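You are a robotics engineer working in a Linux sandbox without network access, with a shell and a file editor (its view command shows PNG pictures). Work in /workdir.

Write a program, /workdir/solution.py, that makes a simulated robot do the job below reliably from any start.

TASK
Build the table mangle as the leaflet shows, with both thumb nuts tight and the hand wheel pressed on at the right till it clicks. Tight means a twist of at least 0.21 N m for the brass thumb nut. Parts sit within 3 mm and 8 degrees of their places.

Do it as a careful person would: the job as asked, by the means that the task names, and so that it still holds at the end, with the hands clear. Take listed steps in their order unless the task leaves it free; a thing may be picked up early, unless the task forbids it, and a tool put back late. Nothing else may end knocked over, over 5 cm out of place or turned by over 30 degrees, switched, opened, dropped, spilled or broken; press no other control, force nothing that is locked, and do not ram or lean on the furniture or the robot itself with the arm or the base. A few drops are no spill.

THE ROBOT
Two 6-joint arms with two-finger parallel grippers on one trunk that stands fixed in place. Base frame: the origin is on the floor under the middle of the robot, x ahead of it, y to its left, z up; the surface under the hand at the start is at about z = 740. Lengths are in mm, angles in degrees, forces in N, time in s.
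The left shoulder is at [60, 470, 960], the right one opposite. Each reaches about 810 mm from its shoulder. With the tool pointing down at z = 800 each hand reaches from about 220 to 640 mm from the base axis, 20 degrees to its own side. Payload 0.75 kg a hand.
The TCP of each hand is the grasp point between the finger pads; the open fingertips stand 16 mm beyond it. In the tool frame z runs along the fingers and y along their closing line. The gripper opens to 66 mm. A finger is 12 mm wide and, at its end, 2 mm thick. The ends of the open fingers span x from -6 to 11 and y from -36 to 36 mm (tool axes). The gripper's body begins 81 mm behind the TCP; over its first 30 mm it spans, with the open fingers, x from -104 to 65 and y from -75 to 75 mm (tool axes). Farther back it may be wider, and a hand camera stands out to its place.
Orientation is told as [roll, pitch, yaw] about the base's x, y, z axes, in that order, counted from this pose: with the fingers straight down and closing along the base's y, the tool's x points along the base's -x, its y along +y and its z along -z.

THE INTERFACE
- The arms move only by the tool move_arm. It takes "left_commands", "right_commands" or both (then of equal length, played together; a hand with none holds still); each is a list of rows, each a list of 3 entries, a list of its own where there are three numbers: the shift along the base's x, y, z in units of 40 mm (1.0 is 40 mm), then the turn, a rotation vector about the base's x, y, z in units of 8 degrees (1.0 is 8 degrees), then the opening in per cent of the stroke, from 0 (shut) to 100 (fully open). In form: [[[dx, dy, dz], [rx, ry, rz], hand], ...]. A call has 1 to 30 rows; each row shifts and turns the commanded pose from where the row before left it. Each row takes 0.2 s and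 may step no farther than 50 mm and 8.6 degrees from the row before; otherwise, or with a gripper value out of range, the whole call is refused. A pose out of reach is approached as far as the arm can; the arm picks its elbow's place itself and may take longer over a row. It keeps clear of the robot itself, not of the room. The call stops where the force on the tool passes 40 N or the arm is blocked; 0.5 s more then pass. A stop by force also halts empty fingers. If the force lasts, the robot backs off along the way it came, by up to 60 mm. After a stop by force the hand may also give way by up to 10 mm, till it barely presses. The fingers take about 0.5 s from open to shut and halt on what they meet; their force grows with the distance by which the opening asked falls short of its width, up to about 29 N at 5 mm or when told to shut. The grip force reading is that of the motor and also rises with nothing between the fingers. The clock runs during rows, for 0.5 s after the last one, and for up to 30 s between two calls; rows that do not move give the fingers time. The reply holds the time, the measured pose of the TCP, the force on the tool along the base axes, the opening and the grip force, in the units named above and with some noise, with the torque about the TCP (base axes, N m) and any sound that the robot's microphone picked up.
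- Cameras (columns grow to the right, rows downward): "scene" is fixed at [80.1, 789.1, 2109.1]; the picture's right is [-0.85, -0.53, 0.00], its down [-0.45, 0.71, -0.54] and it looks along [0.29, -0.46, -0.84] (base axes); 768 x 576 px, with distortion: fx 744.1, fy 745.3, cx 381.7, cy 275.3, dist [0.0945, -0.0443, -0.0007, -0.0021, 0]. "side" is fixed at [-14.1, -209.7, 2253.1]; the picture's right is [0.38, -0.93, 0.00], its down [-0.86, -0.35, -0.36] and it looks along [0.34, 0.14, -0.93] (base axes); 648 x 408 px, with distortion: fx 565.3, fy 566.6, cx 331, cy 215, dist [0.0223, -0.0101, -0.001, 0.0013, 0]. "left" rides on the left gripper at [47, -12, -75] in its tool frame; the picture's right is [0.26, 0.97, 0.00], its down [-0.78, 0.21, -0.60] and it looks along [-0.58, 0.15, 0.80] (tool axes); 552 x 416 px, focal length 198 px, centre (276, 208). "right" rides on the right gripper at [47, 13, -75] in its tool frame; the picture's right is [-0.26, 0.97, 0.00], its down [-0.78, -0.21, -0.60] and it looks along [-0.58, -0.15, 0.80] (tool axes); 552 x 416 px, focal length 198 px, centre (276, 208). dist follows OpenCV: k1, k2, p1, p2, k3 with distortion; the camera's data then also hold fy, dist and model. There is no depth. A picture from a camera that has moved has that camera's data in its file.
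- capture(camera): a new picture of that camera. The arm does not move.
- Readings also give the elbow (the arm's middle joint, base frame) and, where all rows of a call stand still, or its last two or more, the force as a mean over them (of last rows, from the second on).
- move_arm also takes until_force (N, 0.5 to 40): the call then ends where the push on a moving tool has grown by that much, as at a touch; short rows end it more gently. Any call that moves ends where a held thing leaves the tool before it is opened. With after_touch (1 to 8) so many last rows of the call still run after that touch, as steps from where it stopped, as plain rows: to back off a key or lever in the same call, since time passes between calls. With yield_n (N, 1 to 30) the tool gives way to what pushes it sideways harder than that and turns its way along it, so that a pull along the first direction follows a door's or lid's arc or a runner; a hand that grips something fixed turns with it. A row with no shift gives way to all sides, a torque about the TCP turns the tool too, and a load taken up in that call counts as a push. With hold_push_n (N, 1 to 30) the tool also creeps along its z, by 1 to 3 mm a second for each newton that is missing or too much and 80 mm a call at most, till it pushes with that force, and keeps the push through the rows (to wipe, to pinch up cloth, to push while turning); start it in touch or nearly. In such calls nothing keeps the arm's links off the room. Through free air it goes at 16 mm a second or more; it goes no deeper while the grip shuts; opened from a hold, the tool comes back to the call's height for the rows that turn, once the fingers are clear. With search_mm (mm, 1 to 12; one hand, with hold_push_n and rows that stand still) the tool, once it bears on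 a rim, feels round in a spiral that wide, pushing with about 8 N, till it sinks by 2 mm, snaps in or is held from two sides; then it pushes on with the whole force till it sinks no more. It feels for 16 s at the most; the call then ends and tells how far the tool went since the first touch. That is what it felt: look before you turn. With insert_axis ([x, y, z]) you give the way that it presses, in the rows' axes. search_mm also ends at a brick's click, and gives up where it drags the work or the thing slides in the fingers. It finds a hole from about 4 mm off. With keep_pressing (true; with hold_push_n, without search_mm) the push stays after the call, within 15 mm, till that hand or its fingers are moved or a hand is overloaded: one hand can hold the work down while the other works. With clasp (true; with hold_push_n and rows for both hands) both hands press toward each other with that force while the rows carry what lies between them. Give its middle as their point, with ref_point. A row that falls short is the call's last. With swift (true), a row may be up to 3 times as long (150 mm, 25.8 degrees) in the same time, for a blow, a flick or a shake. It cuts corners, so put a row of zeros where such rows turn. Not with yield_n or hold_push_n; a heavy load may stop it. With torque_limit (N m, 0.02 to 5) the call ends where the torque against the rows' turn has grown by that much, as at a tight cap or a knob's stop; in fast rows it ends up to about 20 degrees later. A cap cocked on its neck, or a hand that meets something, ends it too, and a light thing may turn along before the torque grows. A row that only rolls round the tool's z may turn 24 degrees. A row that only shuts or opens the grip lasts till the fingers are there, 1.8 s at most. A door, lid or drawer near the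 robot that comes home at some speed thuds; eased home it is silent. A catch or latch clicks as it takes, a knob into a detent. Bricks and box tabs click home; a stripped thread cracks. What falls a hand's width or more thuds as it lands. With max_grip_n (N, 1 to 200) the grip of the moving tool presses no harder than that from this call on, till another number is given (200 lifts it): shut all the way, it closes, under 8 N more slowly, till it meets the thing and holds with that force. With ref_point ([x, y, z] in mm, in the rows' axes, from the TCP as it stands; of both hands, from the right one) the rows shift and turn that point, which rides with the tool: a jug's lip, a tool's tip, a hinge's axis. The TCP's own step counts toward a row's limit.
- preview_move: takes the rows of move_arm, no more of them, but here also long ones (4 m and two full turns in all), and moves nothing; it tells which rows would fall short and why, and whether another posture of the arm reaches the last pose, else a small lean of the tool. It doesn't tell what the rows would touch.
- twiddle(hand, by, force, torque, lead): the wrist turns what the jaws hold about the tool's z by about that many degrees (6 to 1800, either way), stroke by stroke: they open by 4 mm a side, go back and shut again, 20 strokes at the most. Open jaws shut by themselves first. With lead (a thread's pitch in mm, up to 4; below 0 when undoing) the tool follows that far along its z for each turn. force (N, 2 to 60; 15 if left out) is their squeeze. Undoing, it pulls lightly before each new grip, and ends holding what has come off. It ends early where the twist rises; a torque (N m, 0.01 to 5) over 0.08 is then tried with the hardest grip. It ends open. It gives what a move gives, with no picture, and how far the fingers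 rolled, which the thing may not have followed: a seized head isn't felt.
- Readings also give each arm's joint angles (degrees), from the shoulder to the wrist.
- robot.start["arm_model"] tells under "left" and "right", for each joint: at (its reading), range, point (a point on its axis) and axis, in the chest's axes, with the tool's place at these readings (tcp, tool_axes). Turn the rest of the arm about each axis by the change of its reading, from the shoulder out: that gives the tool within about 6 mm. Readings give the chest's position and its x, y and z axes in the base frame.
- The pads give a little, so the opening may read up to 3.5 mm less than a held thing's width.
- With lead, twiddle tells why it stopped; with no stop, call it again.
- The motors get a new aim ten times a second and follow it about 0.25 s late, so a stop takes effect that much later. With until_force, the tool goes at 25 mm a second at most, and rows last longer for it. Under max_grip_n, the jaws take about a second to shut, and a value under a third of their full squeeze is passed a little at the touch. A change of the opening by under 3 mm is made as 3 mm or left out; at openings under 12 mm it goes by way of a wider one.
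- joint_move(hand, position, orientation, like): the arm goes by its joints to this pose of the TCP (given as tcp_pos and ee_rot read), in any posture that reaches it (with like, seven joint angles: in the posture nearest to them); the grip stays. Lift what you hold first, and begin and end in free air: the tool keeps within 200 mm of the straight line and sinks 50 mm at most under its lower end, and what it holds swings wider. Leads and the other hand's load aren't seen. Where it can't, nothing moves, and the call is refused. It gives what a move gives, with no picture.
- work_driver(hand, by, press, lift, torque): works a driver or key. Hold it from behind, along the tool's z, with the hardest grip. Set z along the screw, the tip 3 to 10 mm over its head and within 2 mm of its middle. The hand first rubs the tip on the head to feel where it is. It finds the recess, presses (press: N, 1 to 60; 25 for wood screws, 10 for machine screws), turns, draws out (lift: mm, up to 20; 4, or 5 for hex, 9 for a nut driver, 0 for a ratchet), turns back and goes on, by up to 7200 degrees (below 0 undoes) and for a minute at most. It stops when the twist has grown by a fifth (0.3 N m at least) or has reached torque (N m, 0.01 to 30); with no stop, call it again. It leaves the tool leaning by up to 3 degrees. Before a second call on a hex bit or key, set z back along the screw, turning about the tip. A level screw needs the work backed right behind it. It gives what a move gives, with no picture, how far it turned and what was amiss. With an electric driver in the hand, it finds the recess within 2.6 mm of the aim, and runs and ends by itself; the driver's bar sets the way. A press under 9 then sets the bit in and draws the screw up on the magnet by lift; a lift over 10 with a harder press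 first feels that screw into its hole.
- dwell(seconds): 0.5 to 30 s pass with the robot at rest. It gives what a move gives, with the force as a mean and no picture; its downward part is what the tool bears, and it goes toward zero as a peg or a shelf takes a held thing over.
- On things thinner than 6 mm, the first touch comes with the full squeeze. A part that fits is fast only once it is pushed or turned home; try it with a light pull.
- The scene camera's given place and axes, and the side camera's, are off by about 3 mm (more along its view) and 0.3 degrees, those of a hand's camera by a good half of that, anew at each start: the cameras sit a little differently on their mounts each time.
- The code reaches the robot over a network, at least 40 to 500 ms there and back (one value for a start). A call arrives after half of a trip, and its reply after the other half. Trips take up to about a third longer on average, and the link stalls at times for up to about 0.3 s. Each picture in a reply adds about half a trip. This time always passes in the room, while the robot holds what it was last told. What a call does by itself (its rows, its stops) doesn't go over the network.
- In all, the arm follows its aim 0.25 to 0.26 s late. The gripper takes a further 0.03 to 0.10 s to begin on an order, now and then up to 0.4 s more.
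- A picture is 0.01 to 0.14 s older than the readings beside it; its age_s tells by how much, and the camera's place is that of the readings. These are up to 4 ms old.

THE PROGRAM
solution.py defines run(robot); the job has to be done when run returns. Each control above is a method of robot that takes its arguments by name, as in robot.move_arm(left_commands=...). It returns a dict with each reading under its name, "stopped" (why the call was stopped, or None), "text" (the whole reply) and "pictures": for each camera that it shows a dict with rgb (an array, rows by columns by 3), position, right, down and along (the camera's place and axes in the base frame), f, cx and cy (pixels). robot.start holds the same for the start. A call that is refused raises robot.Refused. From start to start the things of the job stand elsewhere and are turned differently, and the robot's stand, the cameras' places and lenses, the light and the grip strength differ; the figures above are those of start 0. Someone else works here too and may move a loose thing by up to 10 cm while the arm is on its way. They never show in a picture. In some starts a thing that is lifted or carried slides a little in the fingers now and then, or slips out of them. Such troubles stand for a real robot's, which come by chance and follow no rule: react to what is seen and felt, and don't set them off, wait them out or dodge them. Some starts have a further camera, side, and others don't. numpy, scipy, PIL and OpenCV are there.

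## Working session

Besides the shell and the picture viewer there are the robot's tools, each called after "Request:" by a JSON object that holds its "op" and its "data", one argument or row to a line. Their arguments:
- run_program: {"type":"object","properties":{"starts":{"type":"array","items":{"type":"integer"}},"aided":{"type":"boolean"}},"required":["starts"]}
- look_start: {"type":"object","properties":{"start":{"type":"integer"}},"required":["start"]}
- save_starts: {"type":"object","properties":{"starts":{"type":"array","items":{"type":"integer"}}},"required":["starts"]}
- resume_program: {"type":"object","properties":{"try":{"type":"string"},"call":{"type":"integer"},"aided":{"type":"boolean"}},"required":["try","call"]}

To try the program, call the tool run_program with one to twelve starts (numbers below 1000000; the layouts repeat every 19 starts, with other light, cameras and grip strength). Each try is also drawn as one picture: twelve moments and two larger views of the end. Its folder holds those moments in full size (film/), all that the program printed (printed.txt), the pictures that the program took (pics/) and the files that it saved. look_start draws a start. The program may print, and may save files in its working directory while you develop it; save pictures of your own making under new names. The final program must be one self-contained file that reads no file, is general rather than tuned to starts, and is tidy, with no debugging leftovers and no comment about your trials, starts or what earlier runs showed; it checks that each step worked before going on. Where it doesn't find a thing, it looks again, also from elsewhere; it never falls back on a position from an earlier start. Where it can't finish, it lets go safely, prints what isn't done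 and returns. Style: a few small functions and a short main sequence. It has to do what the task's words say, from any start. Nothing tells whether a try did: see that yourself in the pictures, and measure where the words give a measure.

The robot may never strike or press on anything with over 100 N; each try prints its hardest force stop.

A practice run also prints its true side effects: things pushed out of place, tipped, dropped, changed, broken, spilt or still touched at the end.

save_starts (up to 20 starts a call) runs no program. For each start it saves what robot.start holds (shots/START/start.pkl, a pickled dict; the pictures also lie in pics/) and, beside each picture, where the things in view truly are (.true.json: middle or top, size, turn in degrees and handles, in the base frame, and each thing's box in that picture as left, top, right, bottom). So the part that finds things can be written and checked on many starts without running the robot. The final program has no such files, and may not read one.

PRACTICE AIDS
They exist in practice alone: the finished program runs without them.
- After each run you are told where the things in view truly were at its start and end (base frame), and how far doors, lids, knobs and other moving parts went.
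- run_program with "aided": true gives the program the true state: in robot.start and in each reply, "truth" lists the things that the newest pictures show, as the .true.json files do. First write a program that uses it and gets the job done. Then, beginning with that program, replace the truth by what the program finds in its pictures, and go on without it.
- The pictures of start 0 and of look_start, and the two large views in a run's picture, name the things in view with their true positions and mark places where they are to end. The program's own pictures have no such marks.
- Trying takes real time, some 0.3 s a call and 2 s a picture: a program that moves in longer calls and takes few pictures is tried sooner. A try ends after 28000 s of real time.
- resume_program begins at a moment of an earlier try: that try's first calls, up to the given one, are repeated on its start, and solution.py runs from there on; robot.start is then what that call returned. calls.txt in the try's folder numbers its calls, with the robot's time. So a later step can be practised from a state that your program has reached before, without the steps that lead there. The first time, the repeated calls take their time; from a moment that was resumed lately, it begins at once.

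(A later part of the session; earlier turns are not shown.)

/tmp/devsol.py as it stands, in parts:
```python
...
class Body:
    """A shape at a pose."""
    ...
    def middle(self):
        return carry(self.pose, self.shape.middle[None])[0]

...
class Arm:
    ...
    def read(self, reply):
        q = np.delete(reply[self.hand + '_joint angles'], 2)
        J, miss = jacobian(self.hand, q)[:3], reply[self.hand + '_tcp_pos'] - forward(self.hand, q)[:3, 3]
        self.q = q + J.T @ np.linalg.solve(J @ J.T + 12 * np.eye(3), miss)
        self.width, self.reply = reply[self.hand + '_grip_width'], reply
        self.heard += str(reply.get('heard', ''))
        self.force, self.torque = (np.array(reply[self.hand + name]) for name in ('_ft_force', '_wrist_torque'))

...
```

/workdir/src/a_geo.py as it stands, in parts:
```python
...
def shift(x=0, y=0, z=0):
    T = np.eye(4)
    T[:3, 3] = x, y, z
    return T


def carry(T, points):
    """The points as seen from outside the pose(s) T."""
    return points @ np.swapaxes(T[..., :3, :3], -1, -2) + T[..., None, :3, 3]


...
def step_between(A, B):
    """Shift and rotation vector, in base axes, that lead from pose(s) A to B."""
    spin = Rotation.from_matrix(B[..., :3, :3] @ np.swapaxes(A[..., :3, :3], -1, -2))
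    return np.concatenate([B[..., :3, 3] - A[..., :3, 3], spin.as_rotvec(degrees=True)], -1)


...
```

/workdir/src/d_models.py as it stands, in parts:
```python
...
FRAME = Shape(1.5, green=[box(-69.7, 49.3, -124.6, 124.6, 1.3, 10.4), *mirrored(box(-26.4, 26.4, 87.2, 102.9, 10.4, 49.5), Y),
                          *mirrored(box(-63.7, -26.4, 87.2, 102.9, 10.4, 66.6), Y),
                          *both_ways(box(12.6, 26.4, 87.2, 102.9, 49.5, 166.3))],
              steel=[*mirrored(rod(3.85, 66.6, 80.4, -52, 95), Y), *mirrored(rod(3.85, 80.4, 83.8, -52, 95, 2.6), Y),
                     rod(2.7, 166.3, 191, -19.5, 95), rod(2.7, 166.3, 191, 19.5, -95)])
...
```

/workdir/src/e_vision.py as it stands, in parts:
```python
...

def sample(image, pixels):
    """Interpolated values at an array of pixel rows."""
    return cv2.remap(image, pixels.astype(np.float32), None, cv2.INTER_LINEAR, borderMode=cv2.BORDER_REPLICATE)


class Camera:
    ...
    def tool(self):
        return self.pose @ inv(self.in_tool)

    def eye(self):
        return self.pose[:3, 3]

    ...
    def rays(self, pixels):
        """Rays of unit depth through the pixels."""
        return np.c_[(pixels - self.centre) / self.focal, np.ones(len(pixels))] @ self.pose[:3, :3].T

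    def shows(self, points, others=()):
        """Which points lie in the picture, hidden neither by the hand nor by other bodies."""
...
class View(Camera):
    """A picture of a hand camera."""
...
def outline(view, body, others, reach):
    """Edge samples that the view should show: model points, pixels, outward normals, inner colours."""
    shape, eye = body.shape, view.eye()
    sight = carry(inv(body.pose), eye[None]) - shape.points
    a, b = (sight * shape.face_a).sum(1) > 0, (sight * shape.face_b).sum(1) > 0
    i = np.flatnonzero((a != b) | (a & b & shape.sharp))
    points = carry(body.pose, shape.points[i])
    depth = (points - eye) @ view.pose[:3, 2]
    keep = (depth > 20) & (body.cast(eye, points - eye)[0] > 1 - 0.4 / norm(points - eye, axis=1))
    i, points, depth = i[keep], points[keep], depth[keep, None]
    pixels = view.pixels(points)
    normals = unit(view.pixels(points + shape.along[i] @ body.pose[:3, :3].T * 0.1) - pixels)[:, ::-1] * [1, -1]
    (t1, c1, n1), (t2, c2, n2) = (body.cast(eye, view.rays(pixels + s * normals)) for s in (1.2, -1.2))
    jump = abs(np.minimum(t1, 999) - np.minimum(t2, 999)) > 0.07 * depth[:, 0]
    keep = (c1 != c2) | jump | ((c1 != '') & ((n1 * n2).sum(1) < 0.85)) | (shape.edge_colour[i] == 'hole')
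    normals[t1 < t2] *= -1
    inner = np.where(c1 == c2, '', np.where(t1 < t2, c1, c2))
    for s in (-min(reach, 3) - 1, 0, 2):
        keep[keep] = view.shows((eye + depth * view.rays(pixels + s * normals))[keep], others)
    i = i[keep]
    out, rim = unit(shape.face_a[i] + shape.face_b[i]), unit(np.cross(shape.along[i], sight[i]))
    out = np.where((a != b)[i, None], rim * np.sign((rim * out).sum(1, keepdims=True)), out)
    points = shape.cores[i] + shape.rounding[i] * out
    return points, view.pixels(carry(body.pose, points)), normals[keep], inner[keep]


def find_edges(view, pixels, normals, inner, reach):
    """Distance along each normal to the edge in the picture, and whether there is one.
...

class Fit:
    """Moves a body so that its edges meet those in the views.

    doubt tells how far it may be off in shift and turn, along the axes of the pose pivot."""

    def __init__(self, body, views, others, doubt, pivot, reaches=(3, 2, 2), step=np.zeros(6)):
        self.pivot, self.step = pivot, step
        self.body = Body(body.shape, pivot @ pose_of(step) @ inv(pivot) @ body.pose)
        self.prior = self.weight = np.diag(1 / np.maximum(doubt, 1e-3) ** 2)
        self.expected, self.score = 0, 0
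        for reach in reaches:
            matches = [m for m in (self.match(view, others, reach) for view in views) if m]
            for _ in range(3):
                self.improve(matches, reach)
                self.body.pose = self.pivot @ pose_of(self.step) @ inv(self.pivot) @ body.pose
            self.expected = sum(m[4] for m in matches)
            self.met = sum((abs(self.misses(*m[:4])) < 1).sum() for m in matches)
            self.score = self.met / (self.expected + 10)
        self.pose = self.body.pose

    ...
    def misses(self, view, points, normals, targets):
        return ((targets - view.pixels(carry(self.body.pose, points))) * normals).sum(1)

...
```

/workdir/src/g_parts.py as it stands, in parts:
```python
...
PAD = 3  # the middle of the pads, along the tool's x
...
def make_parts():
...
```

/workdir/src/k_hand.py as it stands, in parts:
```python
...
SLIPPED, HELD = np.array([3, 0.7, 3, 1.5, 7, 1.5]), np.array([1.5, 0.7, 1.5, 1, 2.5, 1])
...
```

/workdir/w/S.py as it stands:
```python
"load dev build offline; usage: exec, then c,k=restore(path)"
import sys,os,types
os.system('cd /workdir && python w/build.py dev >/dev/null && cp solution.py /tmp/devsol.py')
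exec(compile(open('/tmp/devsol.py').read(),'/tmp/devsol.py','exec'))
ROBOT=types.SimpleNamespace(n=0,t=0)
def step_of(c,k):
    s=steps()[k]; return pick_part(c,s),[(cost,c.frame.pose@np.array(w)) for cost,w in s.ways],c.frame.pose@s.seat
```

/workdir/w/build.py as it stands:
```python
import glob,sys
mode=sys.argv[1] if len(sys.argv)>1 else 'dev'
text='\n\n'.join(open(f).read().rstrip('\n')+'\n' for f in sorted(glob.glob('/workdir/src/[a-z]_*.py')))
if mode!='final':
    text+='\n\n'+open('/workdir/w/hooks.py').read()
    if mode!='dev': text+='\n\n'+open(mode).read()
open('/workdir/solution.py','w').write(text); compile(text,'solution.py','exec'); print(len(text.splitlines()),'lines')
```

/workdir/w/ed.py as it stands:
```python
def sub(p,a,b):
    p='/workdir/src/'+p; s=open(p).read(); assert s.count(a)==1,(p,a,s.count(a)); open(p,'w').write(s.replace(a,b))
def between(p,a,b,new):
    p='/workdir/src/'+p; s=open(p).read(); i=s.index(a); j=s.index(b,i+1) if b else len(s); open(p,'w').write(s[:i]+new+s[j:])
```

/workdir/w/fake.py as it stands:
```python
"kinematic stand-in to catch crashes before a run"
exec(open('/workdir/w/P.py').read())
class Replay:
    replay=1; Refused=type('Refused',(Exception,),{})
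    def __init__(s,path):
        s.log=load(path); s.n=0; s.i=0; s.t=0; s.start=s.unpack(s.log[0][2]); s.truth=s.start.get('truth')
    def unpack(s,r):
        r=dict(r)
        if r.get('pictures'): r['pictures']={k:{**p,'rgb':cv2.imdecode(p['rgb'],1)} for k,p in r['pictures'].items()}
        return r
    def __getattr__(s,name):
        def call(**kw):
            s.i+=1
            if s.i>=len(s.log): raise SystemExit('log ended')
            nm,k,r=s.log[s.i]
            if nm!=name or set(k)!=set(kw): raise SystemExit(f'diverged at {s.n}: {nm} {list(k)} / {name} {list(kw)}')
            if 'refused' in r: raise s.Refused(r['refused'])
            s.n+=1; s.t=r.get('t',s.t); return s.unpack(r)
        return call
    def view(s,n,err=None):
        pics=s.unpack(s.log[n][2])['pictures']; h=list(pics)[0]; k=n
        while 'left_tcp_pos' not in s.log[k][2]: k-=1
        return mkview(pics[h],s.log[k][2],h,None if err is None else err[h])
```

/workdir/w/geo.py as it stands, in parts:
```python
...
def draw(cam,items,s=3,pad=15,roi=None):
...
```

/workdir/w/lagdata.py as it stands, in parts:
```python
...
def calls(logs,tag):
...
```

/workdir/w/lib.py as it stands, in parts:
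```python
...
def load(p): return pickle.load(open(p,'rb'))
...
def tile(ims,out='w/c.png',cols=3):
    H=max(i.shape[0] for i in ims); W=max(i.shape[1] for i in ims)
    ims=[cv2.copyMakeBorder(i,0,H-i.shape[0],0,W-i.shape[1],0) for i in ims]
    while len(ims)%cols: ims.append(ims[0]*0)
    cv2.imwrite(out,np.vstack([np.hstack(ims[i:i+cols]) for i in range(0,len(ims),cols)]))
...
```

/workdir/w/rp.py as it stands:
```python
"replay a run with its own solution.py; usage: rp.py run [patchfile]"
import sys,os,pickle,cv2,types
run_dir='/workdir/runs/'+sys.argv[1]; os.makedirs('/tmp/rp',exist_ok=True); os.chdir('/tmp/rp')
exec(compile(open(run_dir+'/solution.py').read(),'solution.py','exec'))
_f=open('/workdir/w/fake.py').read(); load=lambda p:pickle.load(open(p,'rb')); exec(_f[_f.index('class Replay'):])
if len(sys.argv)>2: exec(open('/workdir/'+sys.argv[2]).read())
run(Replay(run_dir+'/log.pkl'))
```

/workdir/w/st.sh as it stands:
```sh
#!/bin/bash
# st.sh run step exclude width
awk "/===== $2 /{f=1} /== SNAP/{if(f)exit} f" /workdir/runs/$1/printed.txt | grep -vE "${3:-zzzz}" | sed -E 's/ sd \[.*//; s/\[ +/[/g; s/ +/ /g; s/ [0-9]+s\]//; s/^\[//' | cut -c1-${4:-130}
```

View /workdir/runs/047_start48/sheet_7.jpg

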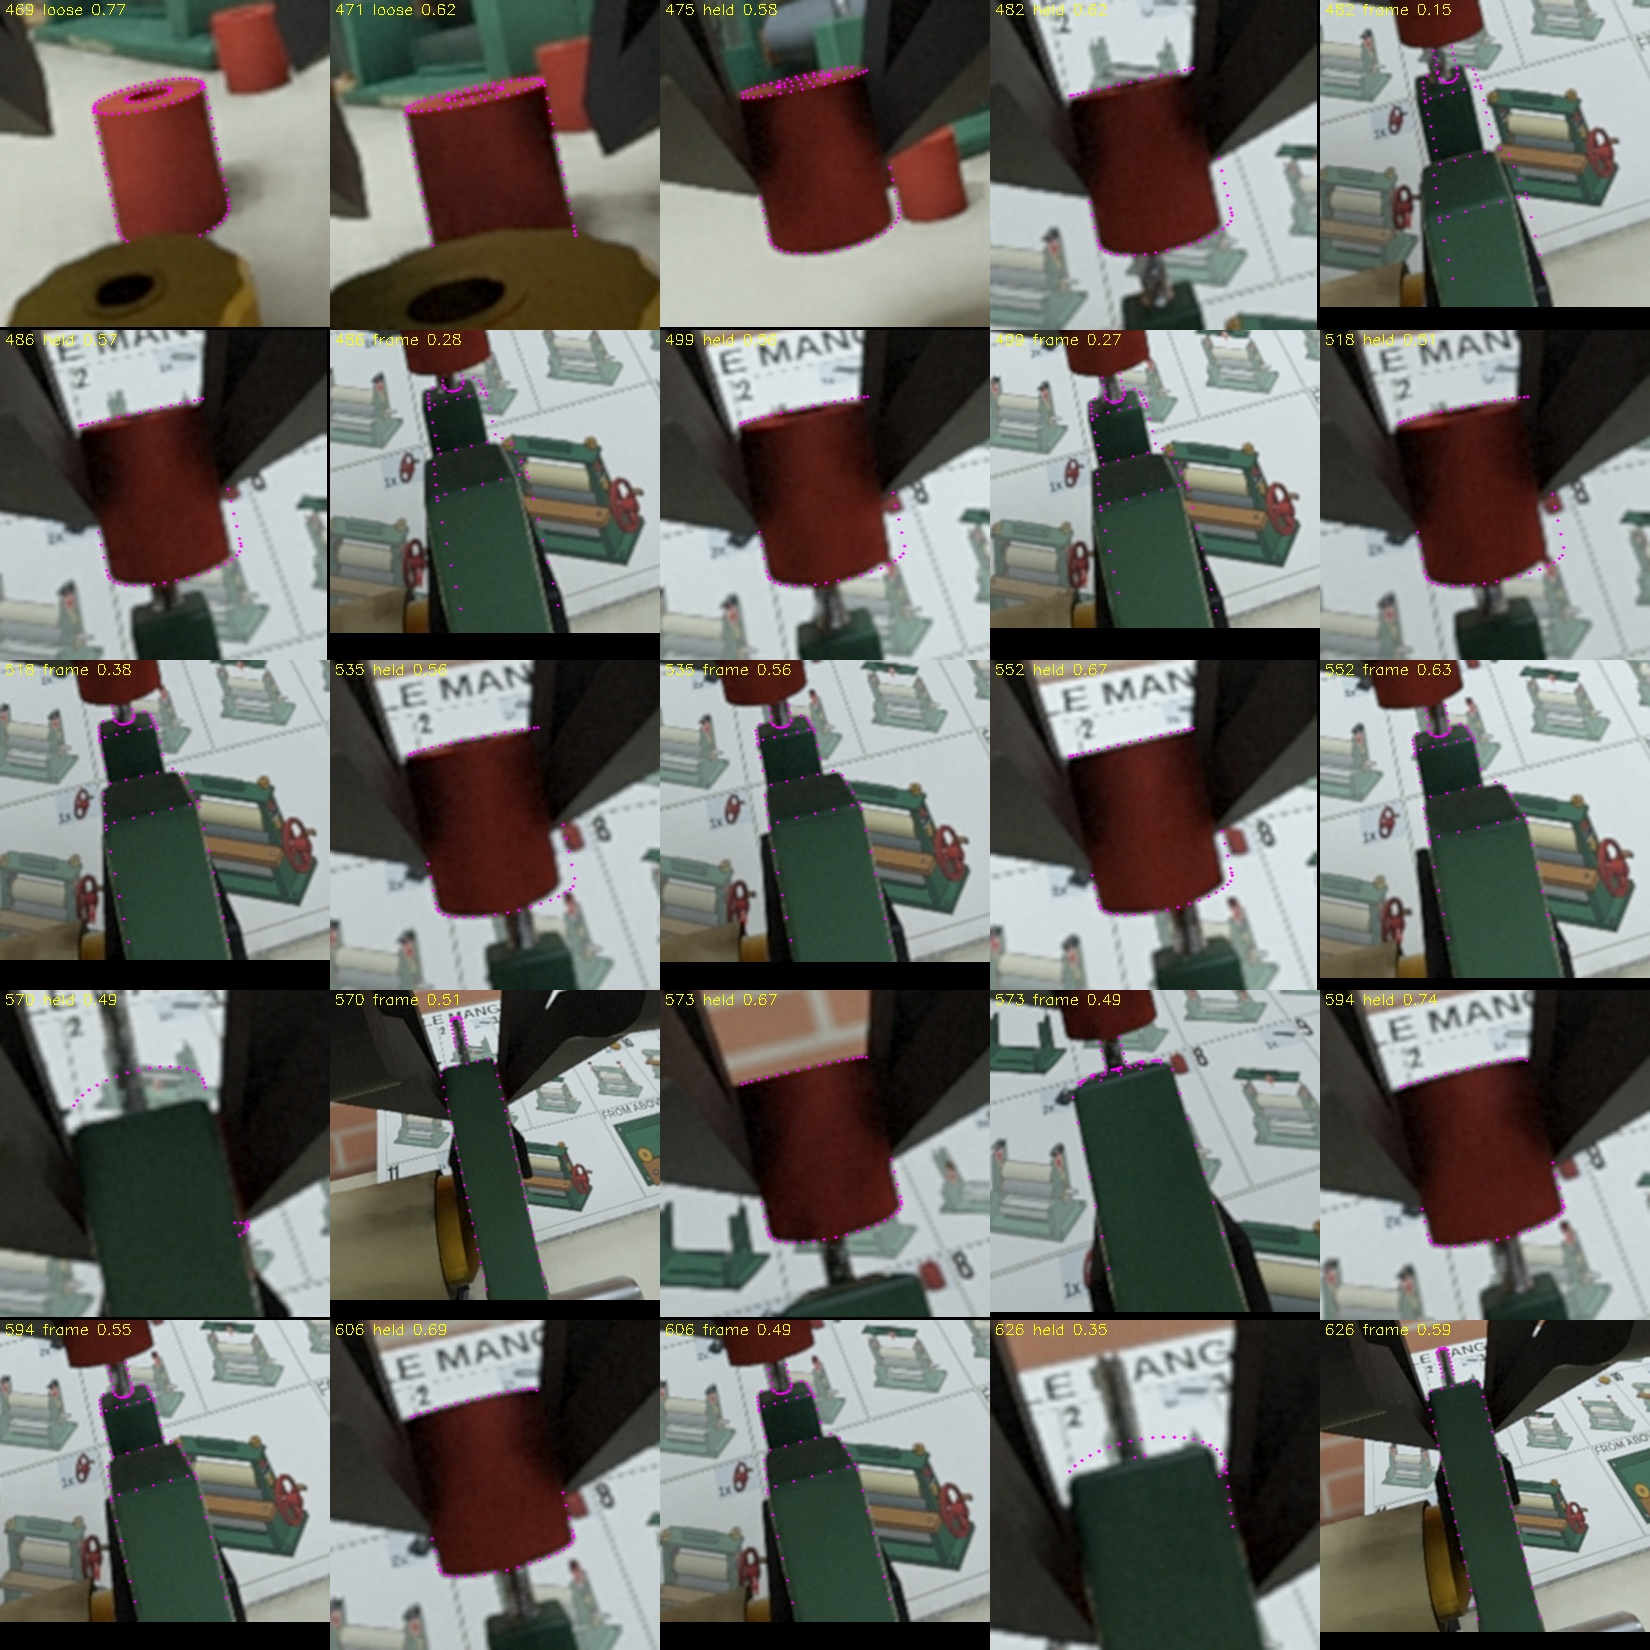

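```bash
cd /workdir; f=$(ls shots/*/pics/*left*.true.json | head -1); head -c 900 $f; echo; ls runs/047_*/fits.pkl; tail -qn1 /tmp/rp_047*; cat w/P.py | sed -n '/def draw/,$p'
```

```text
{"time_s": 0.0, "things": [{"name": "drip pan", "centre": [410.0, -278.0, 752.0], "size": [168.0, 58.0, 24.0], "yaw": -63.0, "tilt": 0, "foot_top_z": [740.0, 764.0], "box": [14, 92, 122, 146]}, {"name": "wooden bearing", "centre": [466.0, 154.0, 753.0], "size": [25.0, 36.0, 27.0], "yaw": -93.0, "tilt": 0, "foot_top_z": [740.0, 767.0], "box": [275, 177, 290, 196]}, {"name": "pressure block", "centre": [441.0, 81.0, 754.0], "size": [25.0, 36.0, 29.0], "yaw": -85.0, "tilt": 0, "foot_top_z": [740.0, 769.0], "box": [249, 163, 261, 180]}, {"name": "rubber buffer", "centre": [371.0, -65.0, 752.0], "size": [22.0, 22.0, 24.0], "yaw": -70.0, "tilt": 0, "foot_top_z": [740.0, 764.0], "box": [181, 118, 196, 133]}, {"name": "wooden bearing", "centre": [387.0, 205.0, 753.0], "size": [25.0, 36.0, 27.0], "yaw": -94.0, "tilt": 0, "foot_top_z": [740.0, 767.0], "box": [304, 150, 323, 172]}, {"name": "pressu
[74 121s] sight right 0.71 2 17
[67 109s] sight right 0.59 2 17
def draw(view,bodies,others=(),size=420,pad=14,roi=None,gamma=.75,text='',dots=True):
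    U=[outline(view,b,[o for o in others if o is not b],0)[1] for b in bodies]; A=np.vstack(U)
    if roi is None and len(A)==0: roi=(0,0,552,416)
    if roi is None:
        c=(A.min(0)+A.max(0))/2; w=(A.max(0)-A.min(0)).max()/2+pad; roi=(*np.maximum(c-w,0).astype(int),*(c+w).astype(int))
    x0,y0,x1,y1=roi; im=(255*(np.float32(view.rgb[y0:y1,x0:x1,::-1])/255)**gamma).astype(np.uint8); s=size/max(im.shape[:2])
    im=cv2.resize(im,None,fx=s,fy=s,interpolation=cv2.INTER_CUBIC)
    for u in A if dots else []: cv2.circle(im,tuple(int(v) for v in np.round(((u-[x0,y0]+.5)*s-.5)*16)),int(min(18,6+3*s)),(255,0,255),-1,cv2.LINE_AA,4)
    im=cv2.rotate(im,cv2.ROTATE_180); cv2.putText(im,text,(4,14),0,.5,(0,255,255),1); return im
def tile(ims,out='/workdir/w/c.png',cols=4):
    H=max(i.shape[0] for i in ims); W=max(i.shape[1] for i in ims)
    ims=[cv2.copyMakeBorder(i,0,H-i.shape[0],0,W-i.shape[1],0) for i in ims]
    while len(ims)%cols: ims.append(ims[0]*0)
    cv2.imwrite(out,np.vstack([np.hstack(ims[i:i+cols]) for i in range(0,len(ims),cols)]))
def xyz(T): return np.r_[T[:3,3],Rotation.from_matrix(T[:3,:3]).as_euler('xyz',degrees=True)]
SH={'drip pan':PAN,'wooden bearing':BEARING,'pressure block':BLOCK,'rubber buffer':BUFFER,'grey roller':GREY_ROLLER,'cream roller':CREAM_ROLLER,'top bar':BAR,'feed board':BOARD,'brass thumb nut':NUT,'hand wheel':WHEEL}
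def true_body(t):
    "lying parts only"
    S=SH[t['name']]; yaw=t['yaw']+90
    if 'roller' in t['name']: yaw=(t['yaw']+90)%180-90
    return Body(S,shift(*t['centre'])@turn(Z,yaw)@shift(*-S.middle))ls: cannot access 'runs/047_*/fits.pkl': No such file or directory
```

```bash
cd /workdir; sleep 560; ls runs/047_*/fits.pkl; tail -qn1 /tmp/rp_047* | cut -c1-80
```

```text
runs/047_start46/fits.pkl
[1405 1682s] poke
cpu 308 calls 1503
[626 824s] poke
```

```bash
cd /workdir; cat > w/F.py <<'E'
"offline access to recorded fits"
exec(open('/workdir/w/S.py').read()); load=lambda p:pickle.load(open(p,'rb'))
PARTS=make_parts()
class Run:
    def __init__(s,run):
        s.name=run; s.calls=[e for e in load(f'/workdir/runs/{run}/log.pkl') if 'refused' not in e[2]]; s.fits=load(f'/workdir/runs/{run}/fits.pkl')
    def view(s,f,first=True):
        v=View.__new__(View); v.__dict__.update(f['view']); v.rgb=np.float32(cv2.imdecode(s.calls[v.n][2]['pictures'][v.hand]['rgb'],1)); v.shares={}
        if first: v.pose=v.first_pose
        logs=np.log(cv2.GaussianBlur(v.rgb,(0,0),0.6)+6); v.tones=np.float32(np.dstack([logs[...,0]-logs[...,1],logs[...,2]-logs[...,1],logs[...,1]])-v.level)
        return v
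    def screens(s,f):
        return ([] if f['kind']=='frame' else [Body(FRAME,f['frame'])])+[Body(p.shape,T) for i,(p,T) in enumerate(zip(PARTS,f['poses'])) if T is not None and i!=f['part']]
    def grasps(s):
        "lists: loose fits, then held fits / events"
        out=[]; loose=[]
        for f in s.fits:
            if f['kind']=='loose': loose=(loose+[f])[-2:]
            elif f['kind']=='width': out.append((loose,[]))
            elif out and f['kind'] in('held','poke','frame','misfit'): out[-1][1].append(f)
        return out
    def truth(s,f):
        L=[t for t in s.calls[f['view']['n']][2].get('truth') or [] if SH.get(t['name']) is PARTS[f['part']].shape]
        m=Body(PARTS[f['part']].shape,f['pose']).middle()
        return min(L,key=lambda t:norm(t['centre']-m),default=None)
E
cat > w/t1.py <<'E'
exec(open('/workdir/w/F.py').read())
for run in sys.argv[1:]:
    R=Run(run)
    for loose,rest in R.grasps():
        held=[f for f in rest if f['kind'] in('held','poke')]
        if not held: continue
        f0=held[0]; v0=R.view(f0); S=PARTS[f0['part']].shape
        pts,px,nr,inner=outline(v0,Body(S,f0['pose']),R.screens(f0),2); o0,ok0=find_edges(v0,px,nr,inner,2); ok0&=abs(o0)<1.5; px=px+o0[:,None]*nr
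        line=f"{f0['name'][:8]}@{f0['n']} n{ok0.sum()}:"
        for f in held[1:9]:
            if f['kind']=='poke': line+=' *'; continue
            v=R.view(f); o,ok=find_edges(v,px,nr,inner,2); ok&=ok0
            d=step_between(inv(v0.tool())@f0['pose']@shift(*S.middle),inv(v.tool())@f['pose']@shift(*S.middle))
            line+=f" | {(abs(o[ok])<0.4).sum()/ok0.sum():.2f} {np.median(abs(o[ok])) if ok.any() else 9:.2f} d{norm(d[:3]):.1f}/{norm(d[3:]):.0f}"
        print(line)
E
python w/t1.py 047_start46 047_start44
```

```text
drip pan@95 n115: | 0.57 0.18 d0.6/1
drip pan@122 n95: | 0.37 0.24 d5.1/2 | 0.31 0.55 d5.3/2 | 0.26 0.49 d5.3/3
bearing@158 n137: | 0.60 0.15 d0.1/0 | 0.61 0.15 d1.0/3 | 0.17 0.99 d0.8/2
bearing@207 n155: | 0.81 0.04 d0.0/0 | 0.85 0.04 d0.1/0 | 0.17 0.68 d0.9/1
grey rol@265 n82: | 0.90 0.04 d0.2/0 | 0.70 0.09 d0.1/0 | 0.71 0.09 d0.4/0
cream ro@304 n127: | 0.83 0.06 d0.2/0 | 0.79 0.06 d0.2/0 | 0.67 0.12 d0.2/0
pressure@352 n143: | 0.78 0.06 d0.1/0 | 0.71 0.08 d0.3/0 | 0.46 0.15 d0.7/1
pressure@393 n119: | 0.87 0.05 d0.0/1 | 0.82 0.06 d0.0/1 | 0.65 0.13 d0.1/0
buffer@437 n63: | 0.83 0.11 d0.4/1 | 0.83 0.11 d0.5/1 * | 0.75 0.15 d0.3/0 | 0.02 1.80 d2.6/45 * | 0.19 0.56 d0.5/2
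buffer@507 n71: | 0.82 0.09 d0.7/0 | 0.76 0.10 d0.6/1 | 0.28 0.54 d2.4/1
buffer@561 n64: | 0.66 0.11 d0.6/2 | 0.84 0.07 d2.3/4 * | 0.88 0.09 d0.7/1 | 0.25 0.59 d1.9/1
top bar@637 n85: | 0.82 0.07 d4.9/1 | 0.82 0.05 d2.8/0 * | 0.42 0.34 d2.5/1 * | 0.34 0.40 d3.8/2 * | 0.26 0.57 d4.2/3Traceback (most recent call last):
  File "/workdir/w/t1.py", line 3, in <module>
    R=Run(run)
  File "<string>", line 6, in __init__
  File "<string>", line 2, in <lambda>
FileNotFoundError: [Errno 2] No such file or directory: '/workdir/runs/047_start44/fits.pkl'
```

```bash
cd /workdir; w/st.sh 047_start42 1 'settle|glide|search|frame|approach' 150| tail -44 | head -32; for s in 39 40 41 47 50 52; do w/st.sh 047_start$s 13 | grep press | tail -3; done
```

```text
221 slide 117.0 117.0 [-0.5 1.7 117. -0.1 -0.2 0.2] [9.1 -9.7 0.5]
222 slide 114.4 114.5 [-0.2 1.5 114.4 0. 0. 0.3] [2.5 -2.1 0.6]
223 slide 114.5 112.0 [0.4 -0.3 114.5 -0.3 -0.2 0. ] [3.9 -2.6 1.1]
224 slide 111.1 109.5 [1.4 0.8 111.1 -0.2 -0.3 0.1] [4.8 -5.1 1.4]
225 slide 109.5 107.0 [1.6 1. 109.5 -0.3 -0.3 0.3] [4.6 -3.6 2.7]
226 slide 99.9 99.0 [1.8 0.8 99.9 -0.1 -0.1 0.2] [4.9 -5.3 1.8]
227 slide 93.1 91.0 [1.9 0.9 93.1 -0.1 -0.2 0.3] [5.6 -5.9 3. ]
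228 slide 83.3 83.0 [1.9 0.7 83.3 -0. -0. 0.4] [4.5 -4.6 1. ]
229 slide 78.3 75.0 [2. 0.8 78.3 -0.2 -0.1 0.4] [7.4 -8.1 0.2]
230 slide 66.2 67.0 [1.9 1. 66.2 -0. -0.1 0.3] [5. -5.1 1.4]
231 slide 58.4 59.0 [1.9 0.9 58.4 -0. -0. 0.4] [5.1 -4.7 1.3]
232 slide 50.9 51.0 [1.9 0.9 50.9 -0.1 -0. 0.5] [4.9 -5.7 2. ]
233 slide 43.2 43.0 [1.7 1.1 43.2 0.1 -0.1 0.4] [4.3 -5.1 0.9]
234 slide 36.9 35.0 [1.9 0.6 36.9 -0. -0.1 0.2] [7.1 -4.6 1.8]
235 slide 28.0 27.0 [2. 1. 28. 0.2 0. -0. ] [5. -5.2 2.2]
236 slide 19.1 19.0 [1.8 1.1 19.1 0.4 0. -0.2] [3.7 -3.8 2.3]
237 slide 10.9 11.0 [2.1 1.4 10.9 0.4 -0.1 -0.1] [3. -3.3 2.8]
238 slide 6.6 6.1 [2. 1.6 6.6 0.4 -0.1 -0. ] [5. -2.7 2.7]
239 slide 4.3 3.6 [2. 1.5 4.3 0.4 -0.1 -0.1] [4.2 -3.3 3.1]
240 slide 1.5 1.1 [2.1 1.8 1.5 0.4 -0.1 -0. ] [4.3 -3.9 2.9]
241 slide -0.3 -1.4 [2. 1.6 -0.3 0.4 -0.2 -0.1] [4.3 -3.6 3.9]
242 held bearing left 0.73 32 [9.2 -0.1 -7.6 -0.6 25.6 0.1]
242 misfit [11.7 12.4]
242 poke
243 EVENT None stopped in row 9 (left hand): the force on the tool passed its limit at 40 N (the readings are from after the stop); the commanded pose
the left arm was stopped in row 9 (left hand): the force on the tool passed its limit at 40 N (the readings are from after the stop); the commanded po
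244 put:l c3.1 w25 t74 az-2v L1 z50
247 EVENT None stopped (left hand): the force on the tool passed its limit at 40 N (the readings are from after the stop); the commanded pose is now t
the left arm was stopped (left hand): the force on the tool passed its limit at 40 N (the readings are from after the stop); the commanded pose is now
248 put:l c3.0 w25 t74 az-2v L1 z50
250 EVENT None stopped in row 4 (left hand): the force on the tool passed its limit at 40 N (the readings are from after the stop); the commanded pose
the left arm was stopped in row 4 (left hand): the force on the tool passed its limit at 40 N (the readings are from after the stop); the commanded po
1075 press 28.5 24.4 [1.5 23.5 -0.7] [-6.2 -19.1 -6.4] 
1076 press 28.5 24.9 [1.4 23.9 -0.3] [-12.8 -25.8 -7.9] 
1077 press 30.0 25.2 [1.2 24.8 0.1] [-11.8 -23.5 -6.5] snap
1199 press 27.0 24.9 [1.5 23.8 0.7] [-12.4 -24. -3.8] 
1200 press 28.5 25.1 [1.5 23.8 0.7] [-13.3 -23. -2.5] 
1201 press 30.0 25.1 [1.3 24.7 0.7] [-14.3 -24.3 -5.7] snap
1189 press 27.0 24.3 [1.6 23.1 0.4] [-12.1 -22.7 -4.1] 
1190 press 28.5 24.4 [1.7 23.2 0.6] [-15.2 -27.5 -5.2] 
1191 press 30.0 24.5 [1.2 24. 0.6] [-12.1 -25. -5.7] snap
1034 press 30.0 25.6 [2.2 25.2 0.8] [-8.9 -20.9 -6.9] 
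1035 press 30.0 26.5 [2.2 25.4 0.8] [-17. -25.8 -5.1] 
1036 press 15 26.7 [1.8 26.3 0.6] [-1.3 -1.5 -1.2] snap
1326 press 28.5 26.2 [3.7 24.8 1.1] [-10.8 -20.2 -6.8] 
1327 press 30.0 26.2 [3.7 24.8 1.2] [-13.8 -22.2 -6. ] 
1328 press 31.5 26.2 [3.5 25.6 1.3] [-14.5 -22.6 -5.8] snap
1157 press 25.5 22.4 [1.7 22.3 0.3] [-5. -18.7 -4.8] 
1158 press 25.5 23.6 [1.7 23.9 1. ] [-19. -29.6 -1.6] 
1159 press 25.5 25.2 [1.3 24.8 0.9] [-14. -24.2 -3.2] snap
```

```bash
cd /workdir; sleep 575; ls runs/047_*/fits.pkl | wc -l
```

```text
4
```

```bash
cd /workdir; sleep 575; ls runs/047_*/fits.pkl | wc -l
```

```text
6
```

```bash
cd /workdir; for i in $(seq 57); do pgrep -f rp.py >/dev/null || break; sleep 10; done; ls runs/047_*/fits.pkl | wc -l; tail -qn1 /tmp/rp_047* | cut -c1-80
```

```text
8
[892 1590s] held feed board left 0.89 104 [ 0.5 -0.1  0.3 -0.1 -0.3  0.1] sd [0.
cpu 676 calls 1211
cpu 457 calls 1201
cpu 129 calls 261
cpu 710 calls 1414
cpu 308 calls 1503
[879 1736s] held feed board left 0.78 91 [-0.6  0.1  0.3  0.2  0.   0.1] sd [0.9
cpu 440 calls 635
cpu 705 calls 1338
cpu 491 calls 1169
```

```bash
cd /workdir; python - <<'E'
exec(open('/workdir/w/ed.py').read())
sub('e_vision.py','''    shape, eye = body.shape, view.eye()
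    sight =''','''    shape, eye = body.shape, view.eye()
    if isinstance(shape, Tracing):
        points, normals, inner = (column[view.shows(carry(body.pose, shape.points), others)] for column in shape)
        return points, view.pixels(carry(body.pose, points)), normals, inner
    sight =''')
sub('e_vision.py','''

def sample(image''','''Tracing = collections.namedtuple('Tracing', 'points normals inner')


def sample(image''')
sub('e_vision.py','''class Fit:''','''def trace(view, body, others):
    """The body's edges just as the view shows them; they can stand for its shape while it moves little before the camera."""
    points, pixels, normals, inner = outline(view, body, others, 2)
    offset, found = find_edges(view, pixels, normals, inner, 2)
    depth = carry(inv(view.pose) @ body.pose, points)[:, 2:]
    points = carry(inv(body.pose), view.eye() + depth * view.rays(pixels + offset[:, None] * normals))
    return Tracing(points[found], normals[found], inner[found])


class Fit:''')
sub('e_vision.py','(abs(self.misses(*m[:4])) < 1)','(abs(self.misses(*m[:4])) < reach / 2)')
E
cat > w/t2.py <<'E'
exec(open('/workdir/w/F.py').read())
ims=[]
for run in sys.argv[1:]:
    R=Run('047_start'+run)
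    for loose,rest in R.grasps():
        held=[f for f in rest if f['kind'] in('held','poke','misfit')]
        if not held: continue
        f0=held[0]; v0=R.view(f0); S=PARTS[f0['part']].shape
        tr=trace(v0,Body(S,f0['pose']),R.screens(f0)); it=it0=inv(v0.tool())@f0['pose']
        line=f"{run} {f0['name'][:8]}@{f0['n']} n{len(tr[0])}:"; odd=False
        for f in held[1:4]:
            if f['kind']!='held': break
            v=R.view(f); pv=v.tool()@shift(PAD,0,6)
            fit=Fit(Body(tr,v.tool()@it),[v],R.screens(f),HELD,pv,(3,2,1,1)); it=inv(v.tool())@fit.pose
            d=step_between(np.eye(4),shift(-PAD,0,-6)@it@inv(it0)@shift(PAD,0,6))
            line+=f" | {fit.score:.2f} {fit.expected} {np.round(d[[0,1,2,4]],1)}"
            if f is held[1] or f is held[2]:
              if (fit.score<0.5 or norm(d[:3])>0.8) and not odd:
                odd=True; u=v0.pixels(carry(f0['pose'],tr[0])); c=(u.min(0)+u.max(0))/2; w=(u.max(0)-u.min(0)).max()/2+20; roi=(*np.maximum(c-w,0).astype(int),*(c+w).astype(int))
                ims+=[draw(v0,[Body(tr,f0['pose'])],size=280,roi=roi,text=f"{run} {f0['n']}"),draw(v,[Body(tr,v.tool()@it0)],size=280,roi=roi,text=f"{f['n']} {fit.score:.2f}")]
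        if odd: print(line)
tile(ims[:36],'/tmp/t.jpg',6)
E
python w/t2.py 40 41 42 44 46 48 50 52
```

```text
40 drip pan@128 n143: | 0.39 143 [-0.  -0.1  0.4  0.3]
40 drip pan@154 n114: | 0.63 113 [ 0.3 -0.2 -0.9 -0.2] | 0.67 113 [ 0.2 -0.1 -0.8 -0.2] | 0.64 113 [ 0.2 -0.2 -0.9 -0.2]
40 feed boa@1025 n99: | 0.59 99 [-0.6 -0.2  0.5  0.1] | 0.60 99 [-0.9 -0.3  0.7  0.5]
41 grey rol@280 n87: | 0.72 87 [-0.3  0.   0.1 -0. ] | 0.58 78 [ 0.7  0.1 -0.9  0.4] | 0.52 79 [ 0.3 -0.   0.1 -0.5]
41 buffer@438 n77: | 0.38 77 [ 0.9  0.2 -2.8 -2. ] | 0.45 77 [ 1.1  0.3 -3.3 -2. ] | 0.33 8 [ 1.   0.3 -3.3 -0.8]
41 thumb nu@772 n54: | 0.36 54 [ 0.3 -0.5 -0.7 -2.3] | 0.30 54 [ 0.6 -0.7 -1.3 -2.8]
41 feed boa@1093 n66: | 0.57 65 [-0.3 -0.   0.1  0. ] | 0.65 65 [-0.6  0.   0.8 -0.5] | 0.59 65 [-0.7 -0.1  0.2 -0.8]
42 drip pan@109 n133: | 0.49 133 [ 0.1  0.1  0.  -0.1]
42 drip pan@136 n88: | 0.49 88 [ 0.1  0.3 -0.6 -1.2] | 0.43 88 [ 0.1  0.3 -0.8 -1.5] | 0.49 88 [ 0.1  0.3 -0.9 -1.7]
44 drip pan@110 n127: | 0.32 127 [-0.3 -0.1 -0.2 -0.8]
44 drip pan@136 n99: | 0.52 99 [ 0.1  0.3 -0.2 -0.2] | 0.46 99 [-0.1  0.4  0.3 -0.5] | 0.60 94 [-0.1  0.4  0.4  1. ]
46 drip pan@122 n100: | 0.44 100 [ 0.1 -0.   0.2 -0.2] | 0.44 100 [ 0.3  0.   0.1 -0.3] | 0.43 92 [0.1 0.2 0.5 0.3]
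48 drip pan@98 n362: | 0.28 362 [ 0.2 -0.2  0.3  0.2]
48 drip pan@129 n89: | 0.38 89 [-0.2  0.5  1.1  0.3] | 0.43 89 [-0.2  0.5  0.9  0.8] | 0.35 89 [-0.2  0.5  0.9  1. ]
48 bearing@164 n149: | 0.51 149 [ 0.1 -0.  -0.2 -0. ] | 0.48 149 [-0.1  0.1 -0.2  0.5]
48 buffer@475 n59: | 0.28 59 [-0.   0.2  0.5  2.4] | 0.28 59 [-0.   0.   0.2  3.3]
50 drip pan@105 n98: | 0.36 98 [0.1 0.2 0.  0.4]
50 drip pan@133 n110: | 0.32 109 [-0.2  0.3  0.6  0.3]
50 drip pan@156 n429: | 0.42 429 [ 0.1  0.  -0.  -0. ]
50 drip pan@179 n138: | 0.36 138 [ 0.2  0.1  0.4 -0.3] | 0.40 138 [-0.1  0.1  0.  -0.2] | 0.46 121 [-0.   0.2  0.1  0.4]
50 top bar@632 n98: | 0.48 97 [-0.4  0.1  0.4 -1. ] | 0.55 97 [-0.  -0.   0.1 -1.1] | 0.56 96 [ 0.  -0.   0.1 -2.7]
50 thumb nu@970 n68: | 0.44 68 [-0.  -0.2  0.3  1.4]
52 drip pan@125 n139: | 0.41 138 [-0.5 -0.1 -0.7  0.3] | 0.46 138 [-0.4 -0.1 -0.9  0.2] | 0.40 139 [-0.6 -0.2 -1.3  0.3]
52 bearing@160 n125: | 0.35 125 [-0.3  0.2  0.7  2.7] | 0.40 125 [-0.7  0.3  1.5  4.1] | 0.28 15 [-0.7  0.6  1.9  3.7]
52 bearing@216 n151: | 0.48 148 [ 0.1 -0.  -0.2  0.4] | 0.59 147 [ 0.1  0.  -0.2  0.1] | 0.64 37 [ 0.3  0.  -0.4  0.4]
52 grey rol@309 n76: | 0.58 76 [-0.4  0.   0.2  0.1] | 0.53 66 [-1.   0.1  0.3  0.2] | 0.52 67 [-0.1  0.   0.6 -0.8]
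52 top bar@756 n92: | 0.48 92 [ 0.1  0.1 -0.1 -0. ] | 0.51 92 [-0.1  0.   0.1 -0. ] | 0.45 92 [ 0.   0.2 -0.4  0.7]
52 thumb nu@934 n54: | 0.59 54 [-0.1  0.1  0.4  0.1] | 0.48 54 [-0.3  0.2  0.5 -0.2] | 0.56 54 [-0.2  0.1  0.5  0.6]
```

View /tmp/t.jpg

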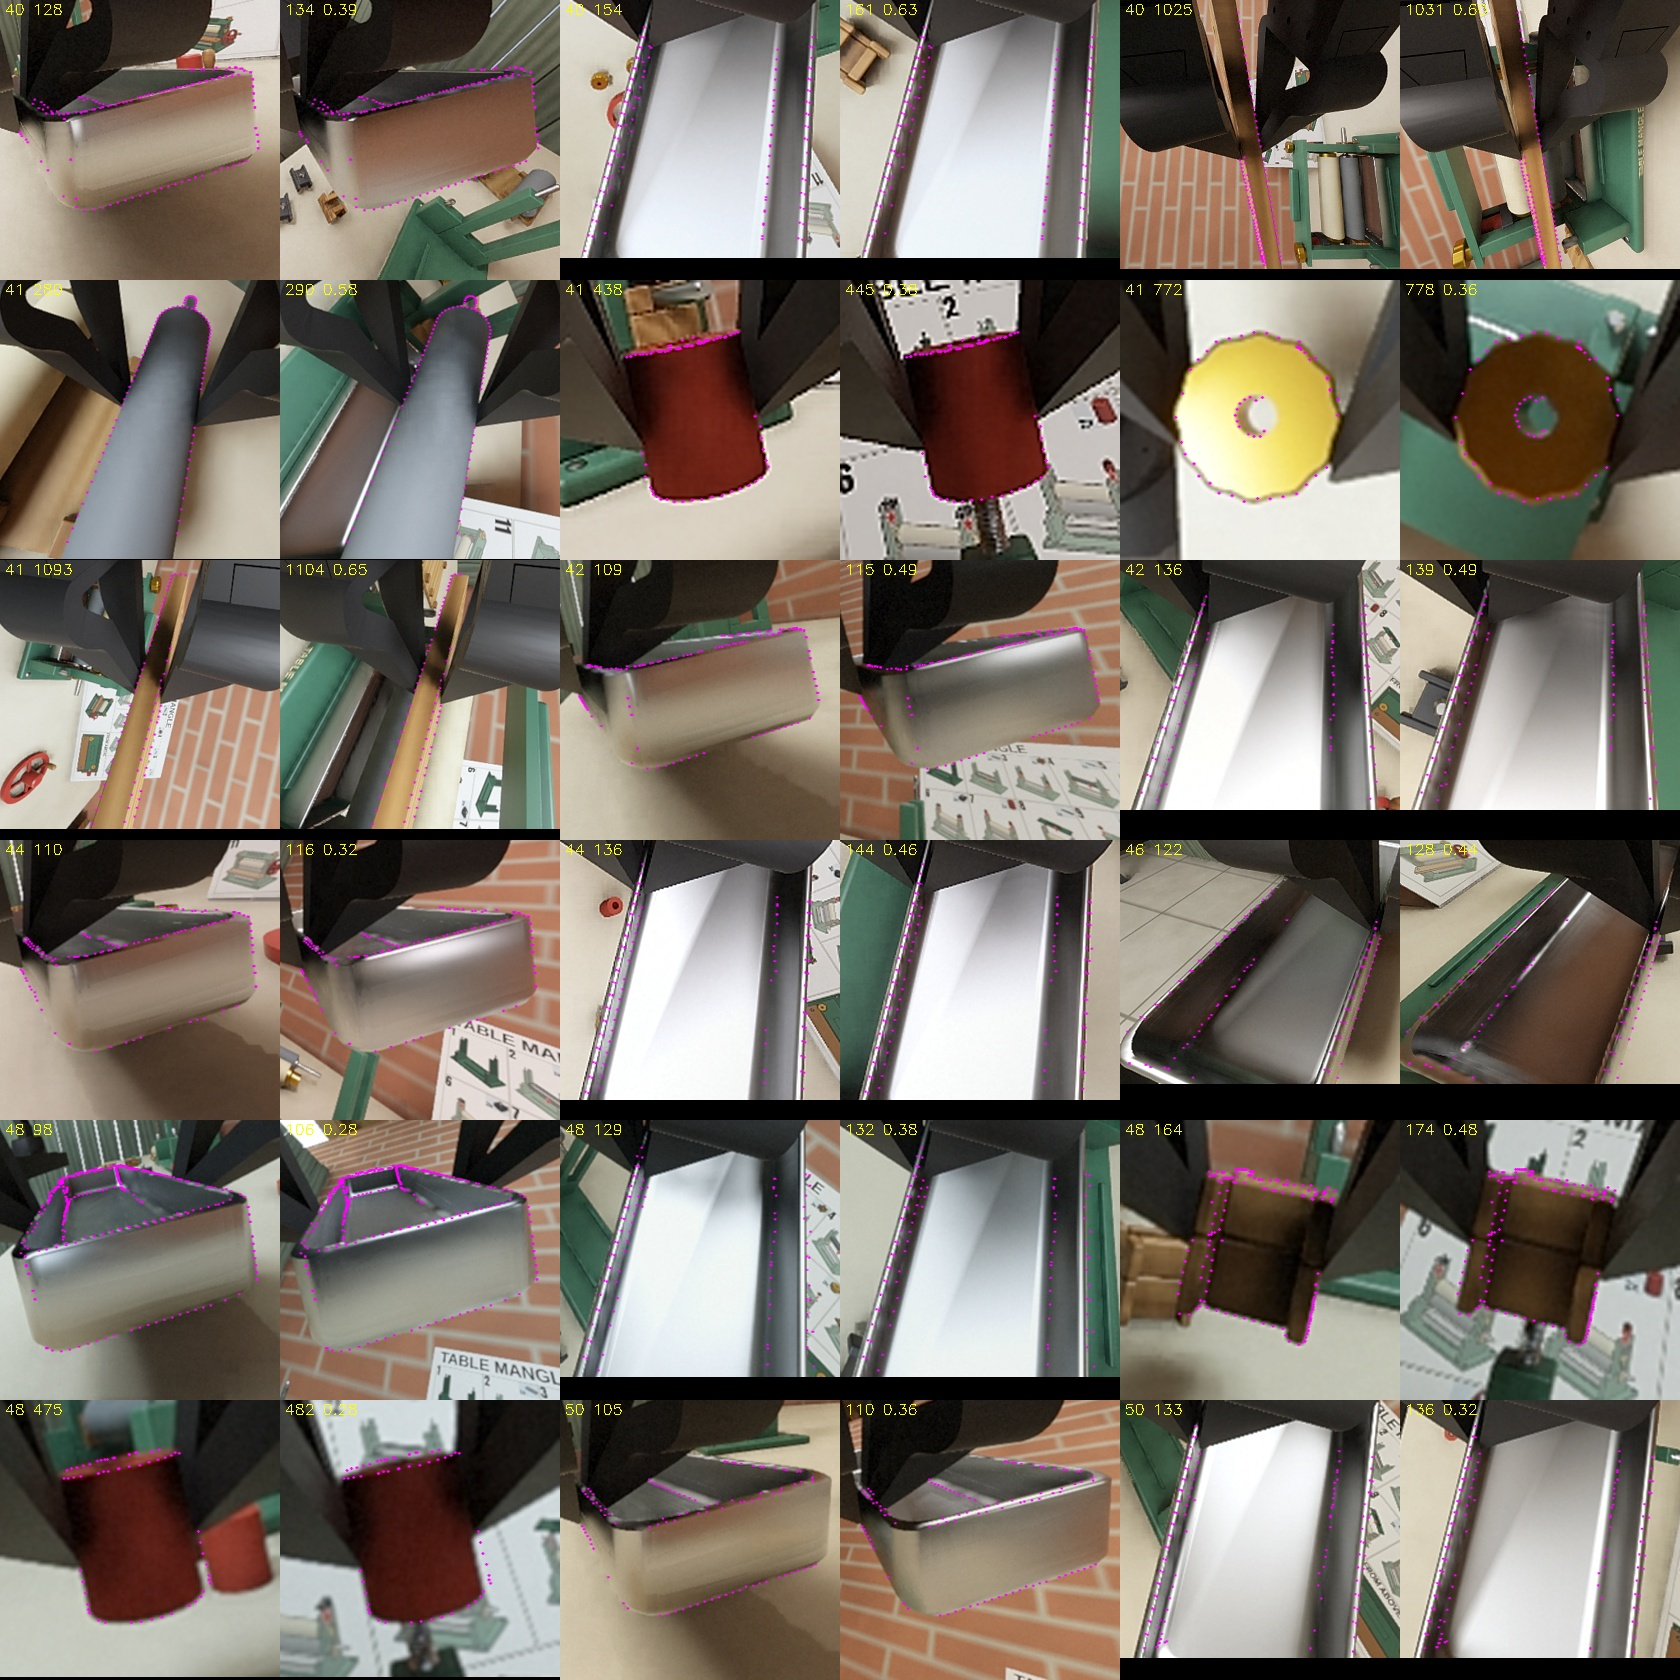

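```bash
cd /workdir; cat > w/t3.py <<'E'
exec(open('/workdir/w/F.py').read())
G=(0.7,1,1.4,1.8,2.2,2.8)
def edges(view,px,nr,g,reach=2):
    steps=np.arange(-reach-1,reach+1.01,0.5); lines=px[:,None]+steps[:,None]*nr[:,None]
    p0=sample(view.rgb,lines); profile=sample(255*(view.rgb/255)**g,lines)
    st=norm(profile[:,2:]-profile[:,:-2],axis=2); steps=steps[1:-1]
    best=np.clip((st*np.exp(-0.5*(steps/reach)**2)).argmax(1),1,len(steps)-2); a,b,c=(st[np.arange(len(best)),best+k] for k in(-1,0,1))
    return steps[best]+0.25*np.clip((a-c)/np.minimum(a-2*b+c,-1e-6),-2,2),(b>=a)&(b>=c),np.log(p0[:,-2].mean(1)+5)-np.log(p0[:,1].mean(1)+5),norm(p0[:,-2]-p0[:,1],axis=1)
for run in sys.argv[1:]:
    R=Run('047_start'+run); D={g:[] for g in G}
    for loose,rest in R.grasps():
        held=[f for f in rest if f['kind'] in('held','poke','misfit')]
        if len(held)<2 or held[0]['name'] in('drip pan',): continue
        f0=held[0]; v0=R.view(f0); S=PARTS[f0['part']].shape
        tr=trace(v0,Body(S,f0['pose']),R.screens(f0)); k=tr.inner!=''; px=v0.pixels(carry(f0['pose'],tr[0]))[k]; nr=tr[1][k]; v=R.view(held[1])
        for g in G:
            o0,k0,c0,s0=edges(v0,px,nr,g); o1,k1,c1,s1=edges(v,px,nr,g); ok=k0&k1&(s0>30)&(s1>30)&(abs(o1-o0)<1.2); D[g].append(np.c_[o1-o0,c1-c0][ok])
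    out=[]
    for g in G:
        d=np.vstack(D[g]); d=d[abs(d[:,1])>0.5]; out.append(f'g{g}: {(d[:,0]@d[:,1])/(d[:,1]@d[:,1]):+.3f} {np.median(abs(d[:,0])):.2f}')
    print(run,len(d),*out)
E
python w/t3.py 40 41 42 44 46 48 50 52
```

```text
40 527 g0.7: -0.121 0.11 g1: -0.101 0.09 g1.4: -0.058 0.07 g1.8: -0.051 0.08 g2.2: -0.031 0.08 g2.8: -0.010 0.08
41 428 g0.7: -0.168 0.15 g1: -0.111 0.13 g1.4: -0.078 0.10 g1.8: -0.036 0.09 g2.2: -0.026 0.09 g2.8: -0.006 0.11
42 12 g0.7: -0.216 0.18 g1: -0.255 0.16 g1.4: -0.209 0.12 g1.8: -0.163 0.09 g2.2: -0.120 0.05 g2.8: -0.133 0.05
44 273 g0.7: -0.075 0.06 g1: -0.041 0.05 g1.4: -0.022 0.05 g1.8: -0.010 0.06 g2.2: -0.004 0.05 g2.8: +0.021 0.06
46 183 g0.7: -0.188 0.13 g1: -0.141 0.12 g1.4: -0.105 0.07 g1.8: -0.080 0.07 g2.2: -0.066 0.07 g2.8: -0.035 0.07
48 163 g0.7: -0.137 0.20 g1: -0.080 0.14 g1.4: -0.040 0.12 g1.8: -0.047 0.10 g2.2: +0.001 0.09 g2.8: +0.034 0.10
50 402 g0.7: -0.156 0.11 g1: -0.123 0.10 g1.4: -0.059 0.08 g1.8: -0.038 0.09 g2.2: -0.023 0.09 g2.8: +0.008 0.10
52 458 g0.7: -0.237 0.19 g1: -0.162 0.15 g1.4: -0.090 0.12 g1.8: -0.059 0.09 g2.2: -0.036 0.08 g2.8: -0.010 0.09
```

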